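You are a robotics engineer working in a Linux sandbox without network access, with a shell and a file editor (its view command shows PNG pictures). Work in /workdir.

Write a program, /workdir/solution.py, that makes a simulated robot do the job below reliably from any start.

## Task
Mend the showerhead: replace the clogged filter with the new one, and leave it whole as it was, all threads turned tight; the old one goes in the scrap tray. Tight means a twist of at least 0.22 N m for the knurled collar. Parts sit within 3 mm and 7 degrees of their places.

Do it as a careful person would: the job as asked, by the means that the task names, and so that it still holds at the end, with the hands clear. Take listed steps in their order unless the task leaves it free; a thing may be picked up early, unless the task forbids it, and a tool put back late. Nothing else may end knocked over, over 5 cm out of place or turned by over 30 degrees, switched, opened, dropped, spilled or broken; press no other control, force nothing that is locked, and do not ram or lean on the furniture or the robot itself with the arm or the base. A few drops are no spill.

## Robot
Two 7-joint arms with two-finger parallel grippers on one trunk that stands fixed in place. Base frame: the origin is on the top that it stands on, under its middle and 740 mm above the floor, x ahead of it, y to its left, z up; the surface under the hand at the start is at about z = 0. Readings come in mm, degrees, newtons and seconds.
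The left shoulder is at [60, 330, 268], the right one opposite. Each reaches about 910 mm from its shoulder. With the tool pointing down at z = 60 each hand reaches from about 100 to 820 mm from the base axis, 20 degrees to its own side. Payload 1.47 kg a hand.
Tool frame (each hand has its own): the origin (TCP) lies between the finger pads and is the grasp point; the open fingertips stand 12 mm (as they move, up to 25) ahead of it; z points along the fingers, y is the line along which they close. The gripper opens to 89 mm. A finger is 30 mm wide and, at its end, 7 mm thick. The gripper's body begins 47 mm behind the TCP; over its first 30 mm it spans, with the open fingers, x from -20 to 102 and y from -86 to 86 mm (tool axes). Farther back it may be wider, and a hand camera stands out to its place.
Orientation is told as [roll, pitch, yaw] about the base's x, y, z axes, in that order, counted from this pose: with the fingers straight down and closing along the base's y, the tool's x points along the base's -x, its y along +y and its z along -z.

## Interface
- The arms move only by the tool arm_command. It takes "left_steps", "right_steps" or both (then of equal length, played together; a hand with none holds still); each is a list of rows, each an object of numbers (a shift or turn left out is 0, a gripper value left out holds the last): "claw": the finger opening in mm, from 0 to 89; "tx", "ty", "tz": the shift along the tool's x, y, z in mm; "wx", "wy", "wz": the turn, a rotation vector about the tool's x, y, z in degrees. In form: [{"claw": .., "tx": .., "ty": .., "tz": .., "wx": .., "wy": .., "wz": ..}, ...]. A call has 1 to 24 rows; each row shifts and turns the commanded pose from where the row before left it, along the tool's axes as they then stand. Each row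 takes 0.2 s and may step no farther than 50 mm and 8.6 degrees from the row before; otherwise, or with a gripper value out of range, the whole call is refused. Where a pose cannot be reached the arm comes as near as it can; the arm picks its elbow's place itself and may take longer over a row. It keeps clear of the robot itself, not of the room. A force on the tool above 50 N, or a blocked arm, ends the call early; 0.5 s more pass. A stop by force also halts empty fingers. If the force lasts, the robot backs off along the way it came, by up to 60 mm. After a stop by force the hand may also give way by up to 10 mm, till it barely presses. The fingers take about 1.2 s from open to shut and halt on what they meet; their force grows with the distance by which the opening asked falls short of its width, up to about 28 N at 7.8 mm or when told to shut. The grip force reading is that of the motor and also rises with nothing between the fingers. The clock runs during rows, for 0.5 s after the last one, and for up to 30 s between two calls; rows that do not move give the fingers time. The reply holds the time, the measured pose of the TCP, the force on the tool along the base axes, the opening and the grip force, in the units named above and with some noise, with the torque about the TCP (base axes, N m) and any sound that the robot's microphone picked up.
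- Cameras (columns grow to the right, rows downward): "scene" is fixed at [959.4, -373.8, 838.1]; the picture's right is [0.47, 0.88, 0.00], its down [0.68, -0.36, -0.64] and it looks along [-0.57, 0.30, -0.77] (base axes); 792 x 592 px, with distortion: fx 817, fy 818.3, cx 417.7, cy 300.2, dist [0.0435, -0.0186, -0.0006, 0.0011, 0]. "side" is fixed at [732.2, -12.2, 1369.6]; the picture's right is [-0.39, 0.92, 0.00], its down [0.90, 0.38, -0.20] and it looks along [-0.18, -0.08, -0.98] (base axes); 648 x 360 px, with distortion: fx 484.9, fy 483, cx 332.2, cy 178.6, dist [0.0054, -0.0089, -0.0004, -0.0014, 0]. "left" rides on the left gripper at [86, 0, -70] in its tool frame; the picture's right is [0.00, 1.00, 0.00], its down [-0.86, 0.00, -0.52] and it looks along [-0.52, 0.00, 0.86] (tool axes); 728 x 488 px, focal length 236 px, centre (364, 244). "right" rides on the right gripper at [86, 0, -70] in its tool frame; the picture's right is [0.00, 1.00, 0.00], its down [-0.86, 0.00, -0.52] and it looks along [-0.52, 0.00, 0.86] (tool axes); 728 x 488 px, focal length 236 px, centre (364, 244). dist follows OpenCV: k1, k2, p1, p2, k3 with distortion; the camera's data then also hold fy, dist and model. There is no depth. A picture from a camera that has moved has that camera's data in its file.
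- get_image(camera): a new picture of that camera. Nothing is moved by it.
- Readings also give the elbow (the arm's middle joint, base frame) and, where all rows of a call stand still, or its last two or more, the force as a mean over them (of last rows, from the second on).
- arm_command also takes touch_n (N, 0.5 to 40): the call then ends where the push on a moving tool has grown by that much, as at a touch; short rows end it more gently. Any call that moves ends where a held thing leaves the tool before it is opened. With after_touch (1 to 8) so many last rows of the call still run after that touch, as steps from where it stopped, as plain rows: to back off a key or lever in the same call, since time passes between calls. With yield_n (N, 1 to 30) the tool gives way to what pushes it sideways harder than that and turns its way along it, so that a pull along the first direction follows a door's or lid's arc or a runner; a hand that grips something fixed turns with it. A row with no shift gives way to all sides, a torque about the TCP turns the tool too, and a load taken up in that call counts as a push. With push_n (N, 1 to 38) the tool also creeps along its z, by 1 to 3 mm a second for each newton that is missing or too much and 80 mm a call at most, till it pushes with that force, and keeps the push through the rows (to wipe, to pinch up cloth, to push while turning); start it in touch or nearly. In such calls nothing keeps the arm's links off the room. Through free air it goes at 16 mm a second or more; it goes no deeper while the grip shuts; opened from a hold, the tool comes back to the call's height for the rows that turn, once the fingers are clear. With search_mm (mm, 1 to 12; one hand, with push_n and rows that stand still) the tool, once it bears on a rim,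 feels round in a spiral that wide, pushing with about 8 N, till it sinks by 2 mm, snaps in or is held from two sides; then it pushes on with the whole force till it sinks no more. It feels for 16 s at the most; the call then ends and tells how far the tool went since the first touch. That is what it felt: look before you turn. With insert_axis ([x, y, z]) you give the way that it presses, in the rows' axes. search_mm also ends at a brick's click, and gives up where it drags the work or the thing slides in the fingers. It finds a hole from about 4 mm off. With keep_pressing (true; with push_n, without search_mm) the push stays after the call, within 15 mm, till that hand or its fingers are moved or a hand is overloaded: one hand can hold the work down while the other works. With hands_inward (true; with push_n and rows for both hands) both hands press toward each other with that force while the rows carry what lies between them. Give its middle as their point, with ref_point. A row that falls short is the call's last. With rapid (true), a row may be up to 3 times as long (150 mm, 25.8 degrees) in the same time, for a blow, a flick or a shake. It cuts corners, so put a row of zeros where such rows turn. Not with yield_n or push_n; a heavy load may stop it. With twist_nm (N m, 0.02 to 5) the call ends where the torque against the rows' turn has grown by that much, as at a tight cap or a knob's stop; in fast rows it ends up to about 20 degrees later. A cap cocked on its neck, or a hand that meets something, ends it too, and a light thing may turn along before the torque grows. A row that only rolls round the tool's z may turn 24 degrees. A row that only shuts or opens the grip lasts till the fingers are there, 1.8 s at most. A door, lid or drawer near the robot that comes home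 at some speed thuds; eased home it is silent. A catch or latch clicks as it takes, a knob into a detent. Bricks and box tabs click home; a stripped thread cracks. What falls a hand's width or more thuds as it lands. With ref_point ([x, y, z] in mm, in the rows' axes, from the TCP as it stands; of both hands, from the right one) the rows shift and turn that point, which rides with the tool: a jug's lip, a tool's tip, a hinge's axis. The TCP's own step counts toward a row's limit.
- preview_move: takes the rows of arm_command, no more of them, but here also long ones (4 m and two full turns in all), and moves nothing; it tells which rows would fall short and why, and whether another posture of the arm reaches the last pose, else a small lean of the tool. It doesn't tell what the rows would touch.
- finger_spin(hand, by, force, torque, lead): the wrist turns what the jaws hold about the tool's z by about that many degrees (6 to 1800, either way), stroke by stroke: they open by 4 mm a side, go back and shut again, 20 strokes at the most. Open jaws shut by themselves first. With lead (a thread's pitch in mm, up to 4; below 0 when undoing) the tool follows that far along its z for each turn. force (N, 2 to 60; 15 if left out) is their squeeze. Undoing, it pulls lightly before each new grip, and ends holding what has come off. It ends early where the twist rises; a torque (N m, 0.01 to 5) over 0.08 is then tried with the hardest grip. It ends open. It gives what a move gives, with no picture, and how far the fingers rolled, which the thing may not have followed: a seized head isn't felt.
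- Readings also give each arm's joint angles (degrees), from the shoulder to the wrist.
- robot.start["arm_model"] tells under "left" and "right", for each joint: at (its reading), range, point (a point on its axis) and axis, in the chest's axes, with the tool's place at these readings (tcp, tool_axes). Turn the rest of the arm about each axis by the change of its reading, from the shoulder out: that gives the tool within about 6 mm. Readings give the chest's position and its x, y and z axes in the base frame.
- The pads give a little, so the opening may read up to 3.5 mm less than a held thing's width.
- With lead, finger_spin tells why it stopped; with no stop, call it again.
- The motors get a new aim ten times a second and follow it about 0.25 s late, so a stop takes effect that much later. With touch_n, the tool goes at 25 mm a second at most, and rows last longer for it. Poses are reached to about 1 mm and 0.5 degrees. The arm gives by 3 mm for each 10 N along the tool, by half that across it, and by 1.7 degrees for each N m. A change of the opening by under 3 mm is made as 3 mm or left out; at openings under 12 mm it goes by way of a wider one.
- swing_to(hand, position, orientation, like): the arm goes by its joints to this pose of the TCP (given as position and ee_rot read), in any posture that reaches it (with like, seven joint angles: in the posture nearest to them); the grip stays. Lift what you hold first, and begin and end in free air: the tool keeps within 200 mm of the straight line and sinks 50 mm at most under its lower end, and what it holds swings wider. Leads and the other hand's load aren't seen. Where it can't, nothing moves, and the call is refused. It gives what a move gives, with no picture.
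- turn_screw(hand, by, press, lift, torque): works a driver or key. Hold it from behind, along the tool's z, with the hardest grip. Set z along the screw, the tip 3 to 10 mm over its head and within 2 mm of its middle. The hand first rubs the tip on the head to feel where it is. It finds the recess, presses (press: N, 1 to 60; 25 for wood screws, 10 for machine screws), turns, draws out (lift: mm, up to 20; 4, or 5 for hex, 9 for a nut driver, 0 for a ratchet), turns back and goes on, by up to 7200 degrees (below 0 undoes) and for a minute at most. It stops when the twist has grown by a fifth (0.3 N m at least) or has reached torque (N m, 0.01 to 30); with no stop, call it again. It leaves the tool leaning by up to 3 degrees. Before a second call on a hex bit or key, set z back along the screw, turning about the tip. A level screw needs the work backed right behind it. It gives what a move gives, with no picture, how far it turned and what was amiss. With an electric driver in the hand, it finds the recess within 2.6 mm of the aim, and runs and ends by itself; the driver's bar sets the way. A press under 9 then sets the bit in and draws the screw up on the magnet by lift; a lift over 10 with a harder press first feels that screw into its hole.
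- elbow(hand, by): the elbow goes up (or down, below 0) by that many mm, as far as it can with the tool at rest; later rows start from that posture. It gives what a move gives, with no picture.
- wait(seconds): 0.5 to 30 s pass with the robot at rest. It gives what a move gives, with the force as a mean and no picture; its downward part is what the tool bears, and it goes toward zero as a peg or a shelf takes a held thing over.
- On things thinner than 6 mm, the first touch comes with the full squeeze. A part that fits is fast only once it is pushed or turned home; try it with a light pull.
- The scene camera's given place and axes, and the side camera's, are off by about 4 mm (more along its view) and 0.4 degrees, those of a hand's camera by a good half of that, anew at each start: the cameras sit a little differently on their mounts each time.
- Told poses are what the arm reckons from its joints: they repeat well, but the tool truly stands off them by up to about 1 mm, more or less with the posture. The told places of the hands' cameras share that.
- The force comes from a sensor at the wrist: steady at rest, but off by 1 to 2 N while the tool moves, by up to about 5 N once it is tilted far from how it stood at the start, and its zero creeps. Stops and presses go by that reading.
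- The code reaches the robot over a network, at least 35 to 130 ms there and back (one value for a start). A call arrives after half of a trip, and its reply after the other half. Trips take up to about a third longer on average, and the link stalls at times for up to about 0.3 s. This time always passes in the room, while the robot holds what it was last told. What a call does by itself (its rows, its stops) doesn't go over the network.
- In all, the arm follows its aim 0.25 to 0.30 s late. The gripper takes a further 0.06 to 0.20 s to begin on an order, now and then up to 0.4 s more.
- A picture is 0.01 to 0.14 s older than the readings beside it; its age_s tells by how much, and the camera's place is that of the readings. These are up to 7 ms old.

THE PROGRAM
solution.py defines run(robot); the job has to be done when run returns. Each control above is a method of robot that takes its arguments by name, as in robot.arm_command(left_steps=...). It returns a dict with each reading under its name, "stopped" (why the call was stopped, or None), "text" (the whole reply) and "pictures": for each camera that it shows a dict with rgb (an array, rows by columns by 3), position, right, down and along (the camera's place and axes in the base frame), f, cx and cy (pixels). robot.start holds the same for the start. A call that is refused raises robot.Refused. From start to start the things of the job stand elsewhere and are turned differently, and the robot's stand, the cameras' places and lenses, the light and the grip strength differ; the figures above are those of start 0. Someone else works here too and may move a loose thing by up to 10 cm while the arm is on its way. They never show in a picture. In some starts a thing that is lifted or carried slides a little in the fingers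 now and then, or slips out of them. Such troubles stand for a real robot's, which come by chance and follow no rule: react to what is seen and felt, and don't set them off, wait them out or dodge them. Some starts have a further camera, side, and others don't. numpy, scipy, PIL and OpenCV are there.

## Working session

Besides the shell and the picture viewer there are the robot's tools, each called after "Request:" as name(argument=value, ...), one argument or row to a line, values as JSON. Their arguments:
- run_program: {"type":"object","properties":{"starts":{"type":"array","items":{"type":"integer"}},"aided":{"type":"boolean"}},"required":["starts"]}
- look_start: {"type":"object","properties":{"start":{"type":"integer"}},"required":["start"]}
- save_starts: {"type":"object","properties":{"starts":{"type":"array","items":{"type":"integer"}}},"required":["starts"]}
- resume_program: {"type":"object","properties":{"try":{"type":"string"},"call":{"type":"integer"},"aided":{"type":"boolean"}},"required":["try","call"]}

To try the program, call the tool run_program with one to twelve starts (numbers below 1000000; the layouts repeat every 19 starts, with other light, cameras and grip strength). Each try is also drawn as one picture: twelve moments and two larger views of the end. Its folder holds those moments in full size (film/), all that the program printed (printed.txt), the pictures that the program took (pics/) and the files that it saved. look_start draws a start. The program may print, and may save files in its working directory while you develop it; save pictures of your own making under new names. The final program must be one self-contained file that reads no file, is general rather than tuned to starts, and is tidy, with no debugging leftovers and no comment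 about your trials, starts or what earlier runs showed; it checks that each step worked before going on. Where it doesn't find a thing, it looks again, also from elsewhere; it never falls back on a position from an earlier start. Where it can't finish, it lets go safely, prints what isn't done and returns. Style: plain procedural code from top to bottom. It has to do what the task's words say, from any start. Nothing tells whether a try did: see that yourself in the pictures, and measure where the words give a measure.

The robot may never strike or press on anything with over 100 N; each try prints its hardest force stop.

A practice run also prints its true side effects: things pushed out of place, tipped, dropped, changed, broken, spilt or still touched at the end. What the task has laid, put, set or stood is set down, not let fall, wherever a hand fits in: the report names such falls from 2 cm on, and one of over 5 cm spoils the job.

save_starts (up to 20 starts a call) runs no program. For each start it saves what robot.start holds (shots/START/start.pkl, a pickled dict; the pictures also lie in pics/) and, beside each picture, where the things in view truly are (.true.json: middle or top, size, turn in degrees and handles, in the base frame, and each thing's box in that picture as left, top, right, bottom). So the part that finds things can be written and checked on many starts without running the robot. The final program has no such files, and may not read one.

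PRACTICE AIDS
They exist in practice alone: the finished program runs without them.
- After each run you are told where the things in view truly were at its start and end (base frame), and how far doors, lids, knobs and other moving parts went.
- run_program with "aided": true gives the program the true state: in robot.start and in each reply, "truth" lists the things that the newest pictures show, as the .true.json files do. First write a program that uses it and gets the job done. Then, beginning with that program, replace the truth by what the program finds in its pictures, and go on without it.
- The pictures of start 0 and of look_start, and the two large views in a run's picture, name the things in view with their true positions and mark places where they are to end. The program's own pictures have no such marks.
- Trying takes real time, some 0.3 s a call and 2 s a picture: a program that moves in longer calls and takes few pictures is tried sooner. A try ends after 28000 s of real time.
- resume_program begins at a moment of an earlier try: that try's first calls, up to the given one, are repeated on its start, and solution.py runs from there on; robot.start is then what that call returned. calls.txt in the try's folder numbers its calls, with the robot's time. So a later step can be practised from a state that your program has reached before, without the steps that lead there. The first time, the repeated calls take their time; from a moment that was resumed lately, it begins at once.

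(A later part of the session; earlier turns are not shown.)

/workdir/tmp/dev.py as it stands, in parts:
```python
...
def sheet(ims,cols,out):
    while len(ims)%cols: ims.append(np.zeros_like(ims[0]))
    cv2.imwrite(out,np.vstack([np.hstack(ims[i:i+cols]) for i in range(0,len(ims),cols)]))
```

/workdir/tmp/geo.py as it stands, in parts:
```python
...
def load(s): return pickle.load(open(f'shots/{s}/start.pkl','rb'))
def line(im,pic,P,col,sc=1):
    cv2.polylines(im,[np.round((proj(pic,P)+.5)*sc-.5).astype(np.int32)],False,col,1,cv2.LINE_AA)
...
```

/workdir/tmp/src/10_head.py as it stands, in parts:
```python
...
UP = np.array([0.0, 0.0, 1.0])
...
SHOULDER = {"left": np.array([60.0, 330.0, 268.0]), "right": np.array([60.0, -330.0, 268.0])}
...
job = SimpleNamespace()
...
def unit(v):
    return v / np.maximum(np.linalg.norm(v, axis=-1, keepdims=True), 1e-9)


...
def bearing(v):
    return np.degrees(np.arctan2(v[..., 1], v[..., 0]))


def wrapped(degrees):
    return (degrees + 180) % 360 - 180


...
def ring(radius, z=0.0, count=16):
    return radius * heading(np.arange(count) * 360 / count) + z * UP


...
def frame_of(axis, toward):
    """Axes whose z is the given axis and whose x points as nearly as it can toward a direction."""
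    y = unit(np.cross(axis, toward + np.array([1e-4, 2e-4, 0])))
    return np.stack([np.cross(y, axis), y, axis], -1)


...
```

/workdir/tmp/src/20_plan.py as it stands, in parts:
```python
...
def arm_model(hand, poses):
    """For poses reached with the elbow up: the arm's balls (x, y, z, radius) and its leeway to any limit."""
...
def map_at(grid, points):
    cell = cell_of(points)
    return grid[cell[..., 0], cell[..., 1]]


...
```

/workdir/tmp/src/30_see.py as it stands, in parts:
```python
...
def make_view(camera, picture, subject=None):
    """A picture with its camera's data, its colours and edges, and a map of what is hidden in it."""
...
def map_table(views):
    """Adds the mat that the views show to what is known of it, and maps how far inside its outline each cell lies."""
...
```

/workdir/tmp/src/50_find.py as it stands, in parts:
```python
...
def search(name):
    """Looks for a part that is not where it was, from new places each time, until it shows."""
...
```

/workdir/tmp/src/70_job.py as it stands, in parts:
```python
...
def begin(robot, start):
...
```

View /workdir/tmp/a.png

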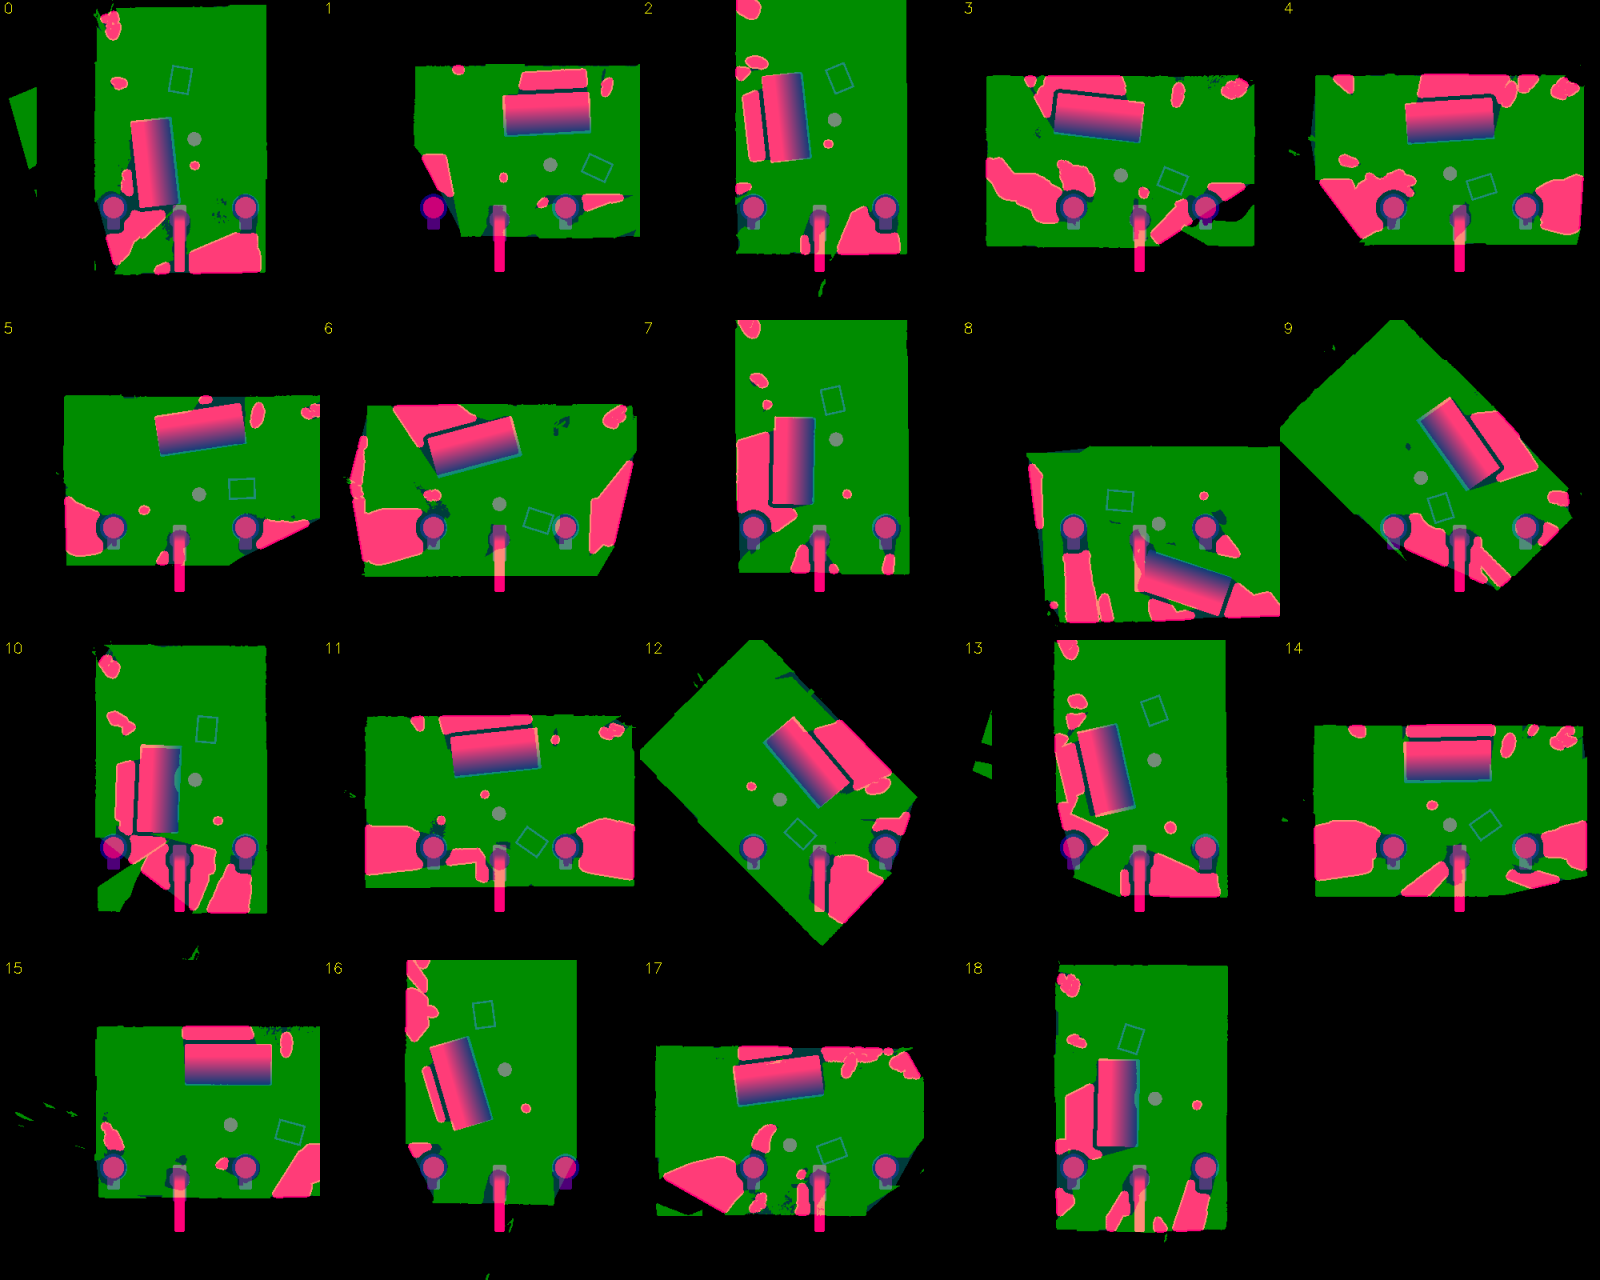

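```bash
cd /workdir; cat > tmp/t_wall.py <<'E'
exec(open('tmp/dev.py').read())
d=geo.load(0); begin(None,d)
views=[make_view(c,p) for c,p in d['pictures'].items()]; map_table(views)
def fk(hand,q):
    m=d['arm_model'][hand]; R=np.eye(3); t=np.zeros(3); pts=[]
    for at,point,axis,a in zip(m['at'],m['point'],m['axis'],q):
        p=R@np.array(point)+t; ax=R@np.array(axis); pts.append(p)
        Q=Rotation.from_rotvec(ax*(a-at),degrees=True).as_matrix(); R=Q@R; t=Q@(t-p)+p
    pts.append(R@np.array(m['tcp'])+t)
    return np.array(pts)+[0,0,267.8]
for q in ([66.9,-21.4,-24.2,124.5,-9.9,76.8,-168.6],[71.0, -17.7, -24.3, 121.4, -7.6, 75.1, -175.3],d['left_joint angles']):
    P_=fk('left',q); print(P_.round().tolist(), map_at(job.inside,P_).round())
print([ (x, [y for y in range(300,600,4) if map_at(job.inside,np.array([x,y,0]))>0][-1:]) for x in (0,200,400,600,800)])
print(d['arm_model']['right'])
E
python3 tmp/t_wall.py; for r in runs/02[12]_*; do echo $r; grep -E "travel|make_way" $r/printed.txt | grep left | cut -c1-170 | head -5; done
```

```text
[[60.0, 330.0, 268.0], [60.0, 330.0, 268.0], [18.0, 428.0, 541.0], [55.0, 396.0, 558.0], [306.0, 150.0, 545.0], [306.0, 150.0, 545.0], [357.0, 97.0, 447.0], [356.0, 102.0, 297.0]] [ 72.  72. -34.   9. 272. 272. 324. 316.]
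[[60.0, 330.0, 268.0], [60.0, 330.0, 268.0], [31.0, 414.0, 547.0], [66.0, 378.0, 561.0], [301.0, 117.0, 547.0], [301.0, 117.0, 547.0], [350.0, 60.0, 449.0], [350.0, 60.0, 300.0]] [ 72.  72. -20.  28. 304. 304. 360. 360.]
[[60.0, 330.0, 268.0], [60.0, 330.0, 268.0], [0.0, 401.0, 546.0], [40.0, 371.0, 562.0], [317.0, 156.0, 583.0], [317.0, 156.0, 583.0], [376.0, 108.0, 486.0], [377.0, 108.0, 336.0]] [ 72.  72. -12.  28. 264. 264. 312. 312.]
[(0, [388]), (200, [416]), (400, [416]), (600, [416]), (800, [412])]
{'at': [76.06, -39.63, -42.77, 122.65, -25.75, 88.82, -138.91], 'range': [[-175.0, 175.0], [-116.0, 118.0], [-175.0, 175.0], [-3.0, 181.0], [-175.0, 175.0], [-95.0, 178.0], [-175.0, 175.0]], 'point': [[60.0, -330.0, 0.0], [60.0, -330.0, 0.0], [15.0, -511.4, 225.7], [56.7, -491.1, 250.3], [337.7, -290.0, 312.8], [337.7, -290.0, 312.8], [394.9, -240.1, 215.7]], 'axis': [[0.0, 0.0, 1.0], [-0.9705, 0.2409, 0.0], [-0.1536, -0.619, 0.7702], [-0.5865, 0.6845, 0.4331], [0.7525, 0.6583, -0.0214], [-0.6584, 0.7526, -0.0013], [0.0003, -0.0015, -1.0]], 'slides': [False, False, False, False, False, False, False], 'tcp': [394.9, -240.3, 65.9], 'tool_axes': [[-1.0, -0.0017, -0.0003], [-0.0017, 1.0, -0.0015], [0.0003, -0.0015, -1.0]]}
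runs/021_start0
   travel [c2 p0 t9] left [310.0, 30.0, 340.0, 0.0, 0.0, 160.0] off [-0.1, 0.3, 0.2, -0.1, 0.0, 0.2] j [31.0, -18.0, 16.0, 116.0, 5.0, 81.0, 26.0] elb 27
   make_way left [310.0, 230.0, 420.0, 0.0, 0.0, 287.0]
runs/021_start2
   travel [c3 p0 t10] left [310.0, 80.0, 420.0, 0.0, 0.0, 174.0] off [0.1, 0.3, -0.2, -0.1, 0.0, 0.0] j [24.0, -22.0, 15.0, 106.0, 6.0, 95.0, 33.0] elb 36
   make_way left [310.0, 280.0, 420.0, -0.0, 0.0, 298.0]
runs/022_start1
   travel [c2 p0 t8] left [310.0, -120.0, 420.0, 0.0, 0.0, 131.0] off [-0.2, -0.1, 0.3, 0.0, 0.1, -0.0] j [49.0, 12.0, 14.0, 71.0, -3.0, 98.0, 14.0] elb 9
   make_way left [610.0, 180.0, 340.0, 0.0, -0.0, 232.0]
   travel [c24 p8 t60] left [274.0, -250.0, 160.0, 0.0, 0.0, -50.0] off [-0.0, -0.2, 0.0, 0.0, 0.1, -0.1] j [46.0, 37.0, 33.0, 83.0, -21.0, 67.0, -148.0] elb 62
   travel [c43 p13 t89] left [275.0, -250.0, 148.0, 0.0, 0.0, 0.0] off [-0.3, -0.0, -0.0, 0.0, 0.0, 0.1] j [55.0, 34.0, 19.0, 85.0, -12.0, 63.0, -103.0] elb 34
   travel [c104 p13 t207] left [275.0, -130.0, 99.0, 0.0, 0.0, 260.0] off [0.1, 0.0, -0.1, -0.1, -0.1, 0.1] j [87.0, 18.0, -23.0, 118.0, 10.0, 46.0, 138.0] elb 32
runs/022_start3
   travel [c4 p0 t12] left [310.0, 130.0, 340.0, 0.0, 0.0, -171.0] off [0.3, 0.1, 0.1, -0.1, 0.1, -0.1] j [15.0, -33.0, 18.0, 127.0, 9.0, 85.0, 38.0] elb 62
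   travel [c19 p8 t41] left [225.0, 94.0, 160.0, 0.0, 0.0, -40.0] off [-0.4, 0.0, 0.4, -0.1, 0.1, 0.0] j [72.0, -33.0, -17.0, 158.0, -11.0, 55.0, -156.0] elb 51
   travel [c39 p13 t70] left [225.0, 100.0, 148.0, 0.0, 0.0, 0.0] off [0.1, -0.2, -0.1, -0.1, -0.2, 0.1] j [80.0, -35.0, -26.0, 160.0, -19.0, 54.0, -110.0] elb 78
   travel [c75 p13 t179] left [297.0, 4.0, 99.0, 0.0, 0.0, 120.0] off [0.0, -0.3, -0.1, 0.1, 0.2, -0.1] j [54.0, -1.0, -0.0, 141.0, 0.0, 39.0, -6.0] elb 0
   travel [c86 p15 t196] left [225.0, 100.0, 156.0, 0.0, 0.0, 60.0] off [0.2, -0.2, -0.4, -0.1, 0.0, -0.1] j [59.0, -33.0, -5.0, 159.0, -3.0, 54.0, -63.0] elb 15
runs/022_start4
   travel [c4 p0 t13] left [260.0, 230.0, 420.0, 0.0, 0.0, -137.0] off [-0.2, 0.1, 0.4, 0.1, 0.1, -0.1] j [-48.0, -61.0, 27.0, 118.0, 27.0, 117.0, 22.0] elb 274
   make_way left [360.0, 430.0, 420.0, 0.0, 0.0, 250.0]
   make_way left [610.0, 580.0, 340.0, 0.0, 0.0, 234.0]
runs/022_start5
   travel [c2 p0 t8] left [260.0, -20.0, 420.0, 0.0, 0.0, 140.0] off [-0.1, 0.0, 0.2, -0.1, -0.1, 0.0] j [38.0, -12.0, 19.0, 98.0, 4.0, 94.0, 16.0] elb 22
   travel [c18 p8 t38] left [225.0, -99.0, 160.0, 0.0, 0.0, -50.0] off [-0.2, -0.6, 0.0, 0.0, 0.1, 0.1] j [52.0, 3.0, 18.0, 125.0, -1.0, 52.0, -160.0] elb 4
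   travel [c37 p13 t65] left [226.0, -99.0, 148.0, 0.0, 0.0, 0.0] off [0.5, -0.2, 0.3, 0.1, 0.1, 0.2] j [64.0, 4.0, 5.0, 126.0, -0.0, 50.0, -111.0] elb 2
   travel [c76 p13 t177] left [322.0, -171.0, 99.0, 0.0, 0.0, 120.0] off [0.3, 0.1, 0.0, -0.1, 0.1, 0.0] j [58.0, 26.0, 5.0, 104.0, -3.0, 50.0, 5.0] elb 10
   travel [c87 p15 t194] left [226.0, -99.0, 156.0, 0.0, 0.0, 60.0] off [0.0, 0.2, -0.4, -0.1, 0.1, 0.0] j [52.0, 3.0, 17.0, 126.0, -1.0, 51.0, -50.0] elb 5
runs/022_start6
   travel [c4 p0 t12] left [310.0, 130.0, 340.0, 0.0, 0.0, -171.0] off [-0.1, -0.3, 0.2, 0.0, -0.1, 0.1] j [18.0, -32.0, 15.0, 127.0, 8.0, 85.0, 40.0] elb 52
   travel [c21 p8 t44] left [176.0, 2.0, 160.0, 0.0, 0.0, -50.0] off [-0.3, 0.3, 0.1, -0.1, 0.2, -0.2] j [77.0, -19.0, -6.0, 148.0, -2.0, 51.0, -158.0] elb 11
   travel [c40 p13 t73] left [175.0, 0.0, 148.0, 0.0, 0.0, 0.0] off [-0.1, 0.3, -0.3, 0.0, 0.0, 0.1] j [80.0, -17.0, -9.0, 148.0, -4.0, 48.0, -106.0] elb 14
   travel [c76 p13 t179] left [247.0, -96.0, 99.0, 0.0, 0.0, 120.0] off [-0.1, 0.1, -0.1, -0.1, 0.0, -0.1] j [61.0, 10.0, 5.0, 128.0, -1.0, 42.0, 7.0] elb 5
   travel [c87 p15 t196] left [175.0, 0.0, 156.0, 0.0, 0.0, 60.0] off [-0.3, -0.2, -0.4, -0.1, -0.1, 0.1] j [66.0, -18.0, 5.0, 148.0, 2.0, 50.0, -50.0] elb 8
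runs/022_start7
   travel [c3 p0 t10] left [310.0, 80.0, 420.0, 0.0, 0.0, 174.0] off [0.2, 0.3, -0.1, -0.1, 0.0, 0.0] j [19.0, -23.0, 19.0, 106.0, 7.0, 96.0, 32.0] elb 45
```

```bash
cd /workdir; python3 - <<'E'
import cv2,numpy as np
ims=[]
for s in (0,2,7,10,13,16,18,1,9):
    import glob
    f=glob.glob(f'shots/{s}/pics/*side.png')
    if f: im=cv2.imread(f[0]); cv2.putText(im,str(s),(5,20),0,.7,(0,255,255),2); ims.append(cv2.resize(im,(648,360)))
while len(ims)%2: ims.append(ims[0]*0)
cv2.imwrite('tmp/a.png',np.vstack([np.hstack(ims[i:i+2]) for i in range(0,len(ims),2)]))
E
```

```text
(no output)
```

View /workdir/tmp/a.png

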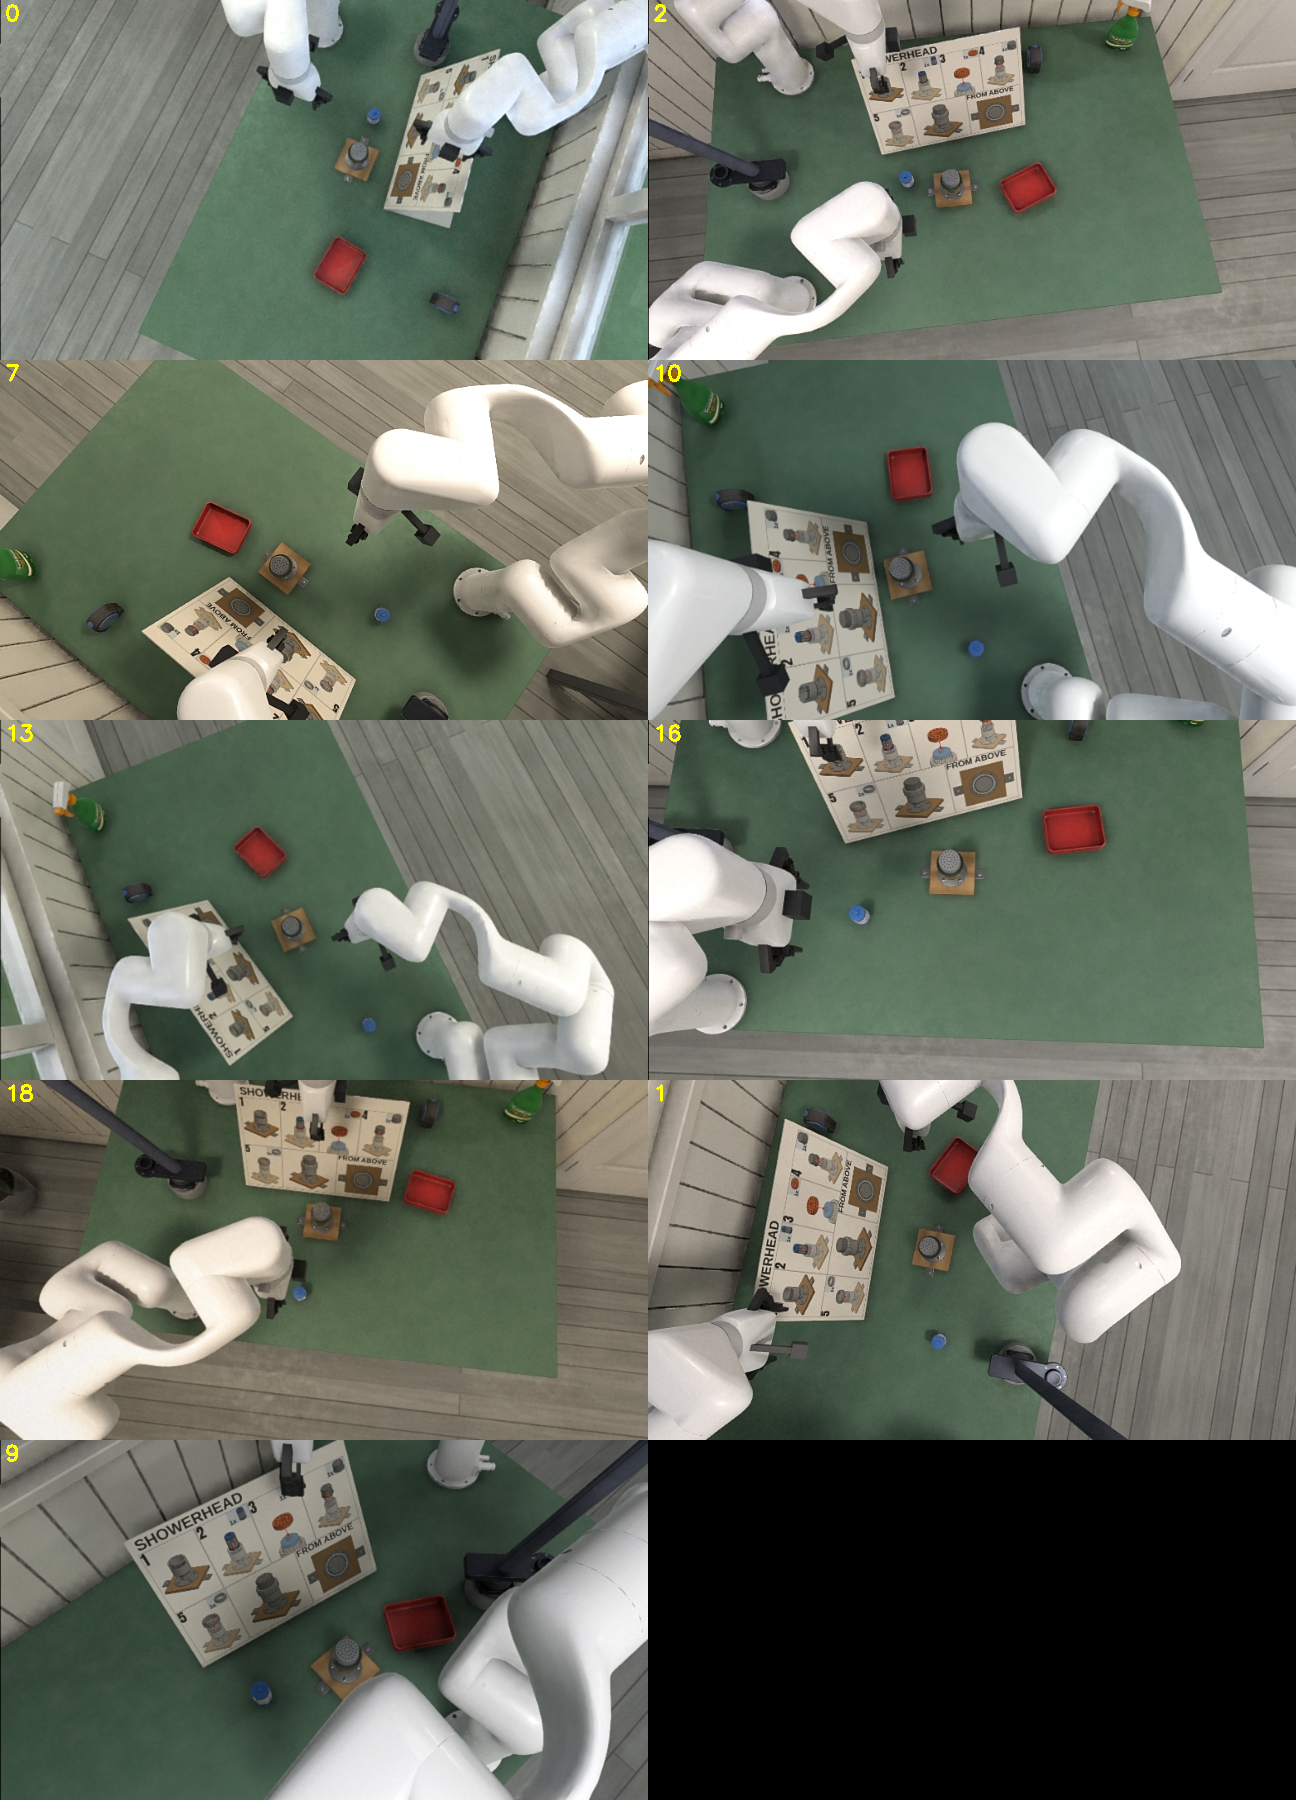

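```bash
cd /workdir; cat > tmp/t_wall.py <<'E'
exec(open('tmp/dev.py').read())
# project several pictures on the plane x = const? no: show (y,z) lines of sight for the wall's horizontal edges
ims=[]
for s,cams in ((0,('side','left')),(13,('side','left')),(2,('left','scene'))):
    d=geo.load(s)
    for cam in cams:
        pic=d['pictures'][cam]; im=cv2.resize(pic['rgb'][:,:,::-1].copy(),None,fx=1.2,fy=1.2)
        yw={0:416,13:420,2:420}[s]
        for (y,z,col) in ((yw,0,(0,0,255)),(yw,200,(0,255,255)),(yw,400,(255,0,0)),(yw,600,(255,0,255))):
            geo.line(im,pic,[[x,y,z] for x in range(150,1100,50)],col,1.2)
        ims.append(cv2.resize(im,(800,520))); print(s,cam,np.round(pic['position']))
sheet(ims,2,'tmp/a.png')
E
python3 tmp/t_wall.py
```

```text
0 side [ 732.  -12. 1370.]
0 left [291. 107. 406.]
13 side [ 309. -108. 1411.]
13 left [401.  90. 442.]
2 left [295.  94. 450.]
2 scene [1043. -320.  801.]
```

View /workdir/tmp/a.png

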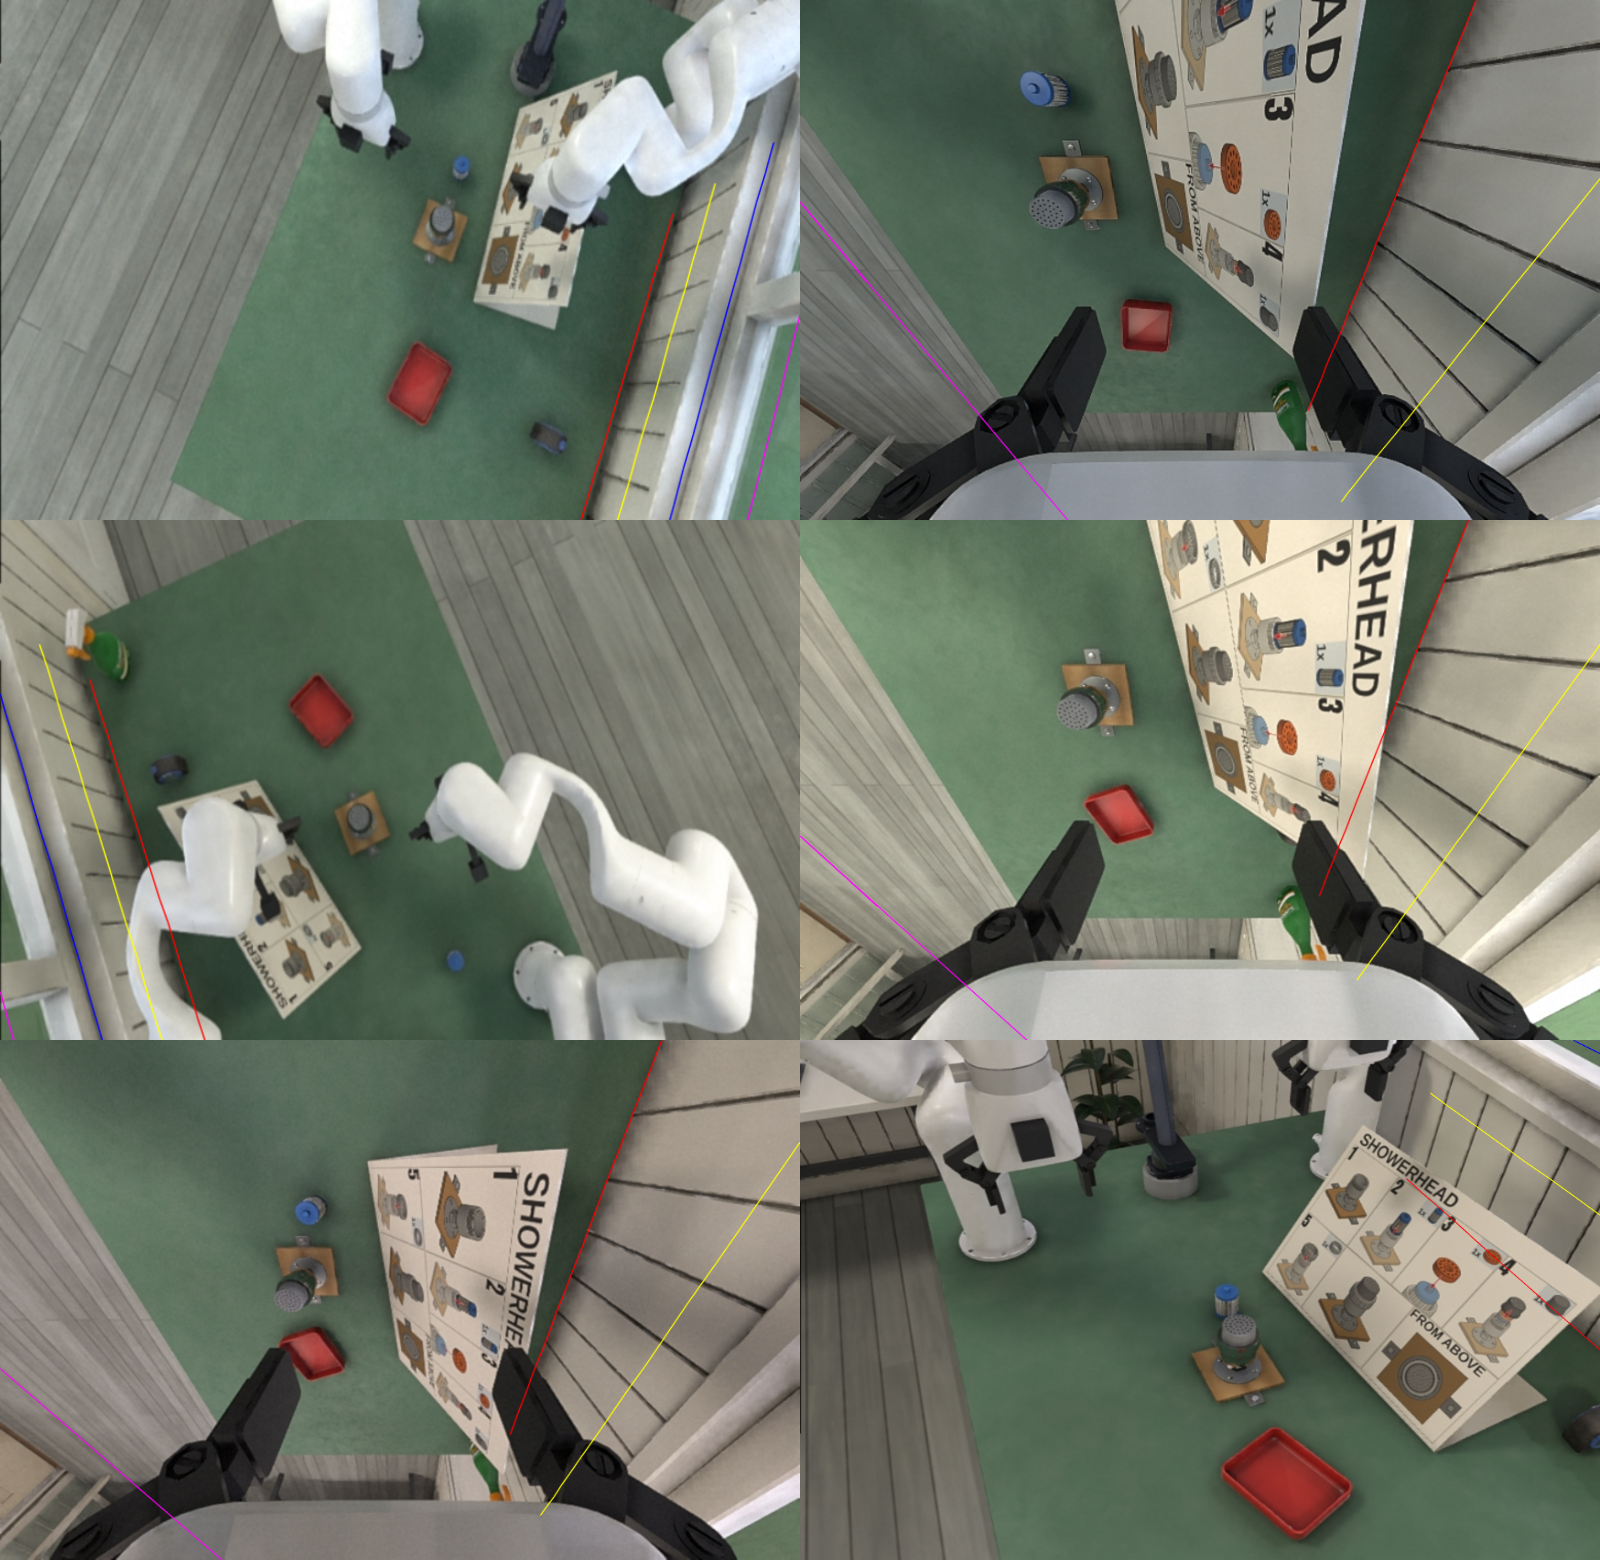

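```bash
cd /workdir; cat > tmp/t_arm.py <<'E'
exec(open('tmp/dev.py').read())
def balls_of(d,hand):
    m=d['arm_model'][hand]; P_=np.array(m['point'])+[0,0,267.8]; A=np.array(m['axis'])
    S_,E_,W_,C_=P_[1],P_[3],P_[4],P_[6]
    u=unit(P_[2]-S_); f=A[4]*np.sign(A[4]@(W_-E_)); z=np.array(m['tool_axes'])[2]
    s=1 if hand=='right' else -1
    def inner(a): return a*np.sign(a@np.cross(UP,unit((W_-S_)*[1,1,0]))*s)
    i2,i4,i6=inner(A[1]),inner(A[3]),inner(A[5])
    return [(S_,52),(S_+85*i2,52),(S_+90*u+85*i2,45),(S_+190*u+20*i2,55),(E_,50),(E_+70*i4,50),
      (W_-340*f+45*i4,52),(W_-300*f,52),(W_-220*f,50),(W_-130*f-55*i6,38),(W_-60*f-90*i6,36),(W_-85*i6,48),(W_-20*i6,48),(C_-97*z,52),(C_-30*z,48)]
ims=[]
for s,cam in ((13,'side'),(7,'side'),(10,'side'),(2,'side'),(18,'side'),(1,'side'),(0,'side'),(3,'side')):
    d=geo.load(s)
    if cam not in d['pictures']: continue
    pic=d['pictures'][cam]; im=cv2.resize(pic['rgb'][:,:,::-1].copy(),None,fx=1.2,fy=1.2)
    for hand in SHOULDER:
        for c,r in balls_of(d,hand):
            ray=unit(c-pic['position']); fr=frame_of(ray,UP+[1,0,0])
            geo.line(im,pic,c+np.vstack([ring(r,0,24),ring(r,0,24)[:1]])@fr.T,(0,0,255),1.2)
    ims.append(cv2.resize(im,(778,432)))
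sheet(ims,2,'tmp/a.png')
E
python3 tmp/t_arm.py
```

```text
(no output)
```

View /workdir/tmp/a.png

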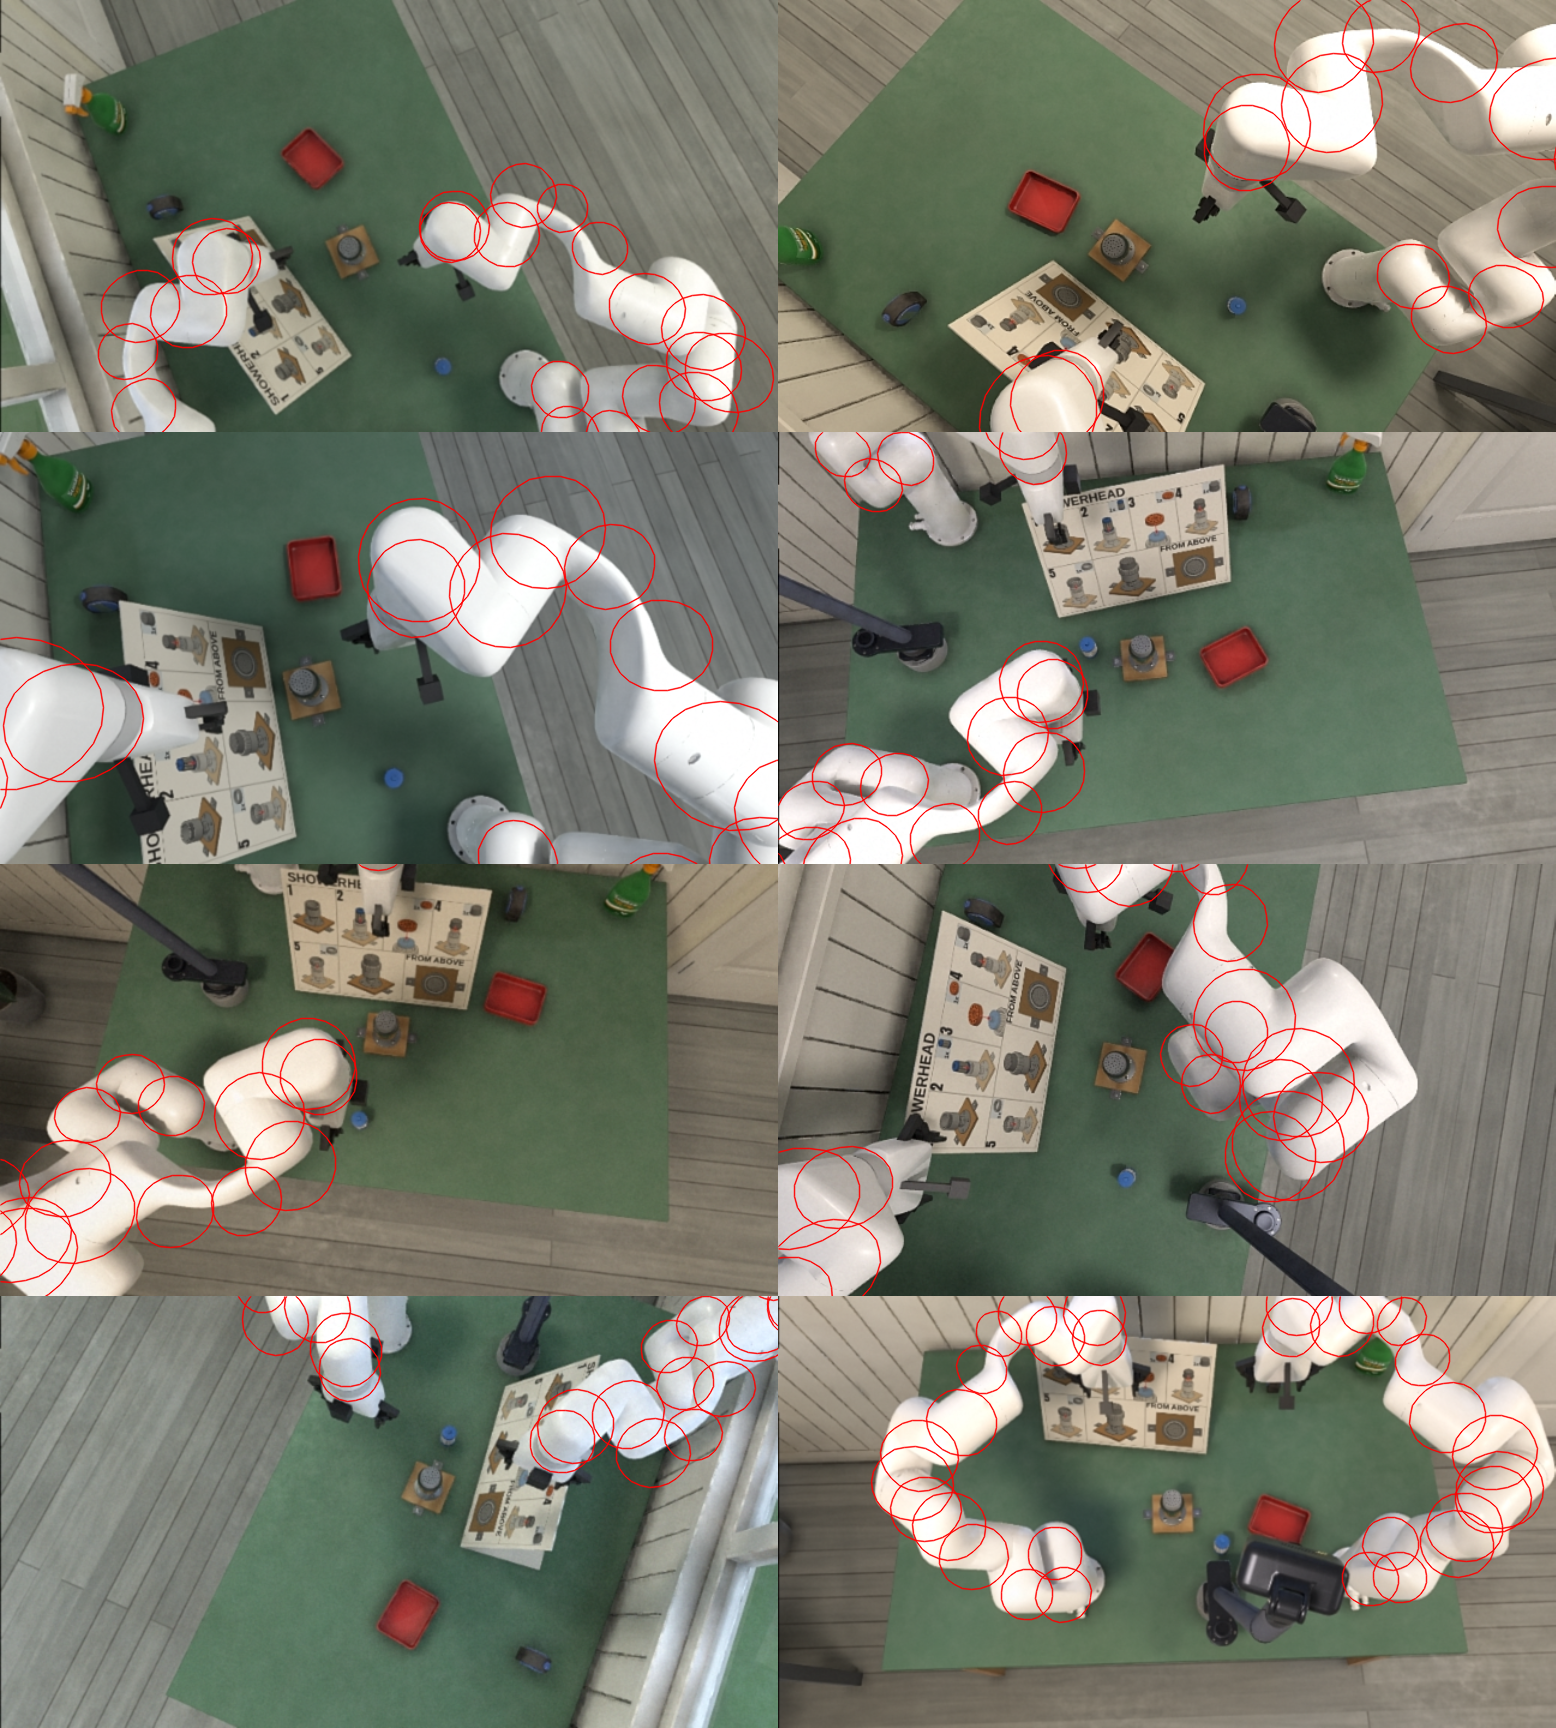

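```bash
cd /workdir; cat > tmp/t_elb.py <<'E'
exec(open('tmp/dev.py').read())
rows=[]
for run in sys.argv[1:]:
    for l in open(f'{run}/printed.txt'):
        m=re.search(r'travel \[.*?\] (\w+) (\[.*?\]) off .* j (\[.*?\]) elb (\d+)',l)
        if m:
            hand,pose,j,e=m.group(1),np.array(eval(m.group(2))),np.array(eval(m.group(3))),int(m.group(4))
            b,lee=arm_model(hand,pose[None]); el=b[0,2,:3]-SHOULDER[hand]; out=unit((pose[:3]-SHOULDER[hand])*[1,1,0])
            rel=wrapped(pose[5]-bearing(out))*(1 if hand=='left' else -1)
            rows.append((e,run[5:],hand,pose.astype(int).tolist(),'upper',int(np.degrees(np.arctan2(el@out,el[2]))),'rel',int(rel),j.astype(int).tolist()))
rows.sort(key=lambda r:-r[0])
for r in rows[:32]: print(*r)
print(len(rows), np.percentile([r[0] for r in rows],[50,80,90]))
E
python3 tmp/t_elb.py runs/01[5-9]* runs/02[012]*
```

```text
274 022_start4 left [260, 230, 420, 0, 0, -137] upper -34 rel -110 [-48, -61, 27, 118, 27, 117, 22]
230 017_start0 right [399, -75, 148, 0, 0, 70] upper 7 rel -33 [-56, -48, 82, 130, 52, 69, 108]
217 021_start0 right [399, -75, 148, 0, 0, 70] upper 7 rel -33 [-55, -45, 83, 130, 50, 68, 110]
216 022_start4 right [225, 50, 148, 0, 0, 100] upper 5 rel -33 [-23, -44, 80, 132, 49, 67, 109]
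151 022_start5 left [210, 80, 340, 0, 0, -85] upper -26 rel -25 [13, -45, 30, 130, 21, 91, 131]
146 022_start7 right [225, -142, 103, 0, 0, 120] upper -24 rel -71 [10, -44, 45, 168, 38, 53, 80]
144 021_start0 right [310, -180, 340, 0, 0, 157] upper -26 rel -126 [-14, -44, 29, 130, 19, 90, 31]
135 017_start0 right [310, -180, 340, 0, 0, 157] upper -26 rel -126 [-12, -43, 28, 130, 18, 90, 32]
121 017_start0 right [519, -75, 99, 0, 0, 190] upper 29 rel -160 [-100, -34, 123, 112, 35, 54, -5]
117 017_start0 right [310, -230, 340, 0, 0, 60] upper -30 rel -38 [-124, 46, 159, 133, -15, 90, 160]
110 021_start0 right [519, -75, 99, 0, 0, 190] upper 29 rel -160 [-20, 32, 54, 112, -33, 53, 41]
110 022_start4 right [297, 146, 99, 0, 0, 220] upper 30 rel -156 [16, 33, 53, 111, -32, 53, 45]
108 022_start1 right [60, -30, 340, 0, 0, -49] upper -24 rel 139 [54, -40, 25, 129, 15, 88, -58]
91 017_start0 right [302, -172, 97, 0, 0, -230] upper -12 rel -96 [-110, 28, 139, 162, -27, 44, 103]
87 022_start7 right [310, -130, 340, 0, 0, 171] upper -20 rel -132 [6, -34, 24, 126, 13, 86, 34]
84 021_start2 right [310, -130, 340, 0, 0, 171] upper -20 rel -132 [8, -34, 22, 127, 12, 86, 35]
84 022_start5 right [360, -230, 420, 0, 0, 151] upper -17 rel -132 [-17, -32, 23, 111, 12, 98, 33]
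83 017_start2 right [310, -130, 340, 0, 0, 171] upper -20 rel -132 [7, -34, 23, 127, 12, 86, 35]
82 022_start7 right [572, -171, 110, 0, 0, -240] upper 30 rel -102 [-22, 28, 44, 110, -24, 53, 94]
79 022_start4 right [415, -284, 114, 0, 3, -40] upper 0 rel 47 [64, -18, -58, 147, -18, 46, -119]
78 017_start0 right [303, -172, 100, 0, 0, -230] upper -12 rel -96 [-115, 27, 144, 162, -23, 43, 100]
78 021_start0 right [310, -230, 340, 0, 0, 60] upper -30 rel -38 [-2, -43, 15, 133, 10, 89, 129]
78 022_start3 left [225, 100, 148, 0, 0, 0] upper -21 rel 54 [80, -35, -26, 160, -19, 54, -110]
75 022_start3 left [248, 140, 153, 0, 1, 60] upper -26 rel 105 [66, -40, -22, 162, -16, 56, -62]
74 022_start3 left [248, 140, 163, 0, 0, 60] upper -27 rel 105 [67, -40, -22, 160, -16, 59, -62]
71 017_start0 right [401, -74, 198, 0, -2, -130] upper 5 rel 166 [-69, 15, 110, 127, -17, 62, 0]
69 017_start0 right [263, -80, 103, 0, 0, 130] upper -6 rel -79 [-91, 21, 140, 156, -20, 42, 116]
67 017_start0 right [688, -16, 155, 0, -6, -310] upper 58 rel -23 [-132, -56, 136, 57, 39, 74, 140]
67 017_start0 right [688, -15, 154, 0, -6, -310] upper 58 rel -23 [-133, -55, 138, 58, 39, 73, 140]
65 017_start0 right [690, -12, 149, 0, -6, -310] upper 59 rel -23 [-133, -56, 138, 57, 39, 73, 141]
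64 022_start5 left [149, 176, 106, 0, -15, 75] upper -32 rel 134 [54, -44, 19, 172, 4, 63, -41]
64 022_start7 right [500, -75, 156, 0, 0, 120] upper 21 rel -89 [-17, 18, 51, 114, -18, 56, 103]
235 [17.  44.  74.6]
```

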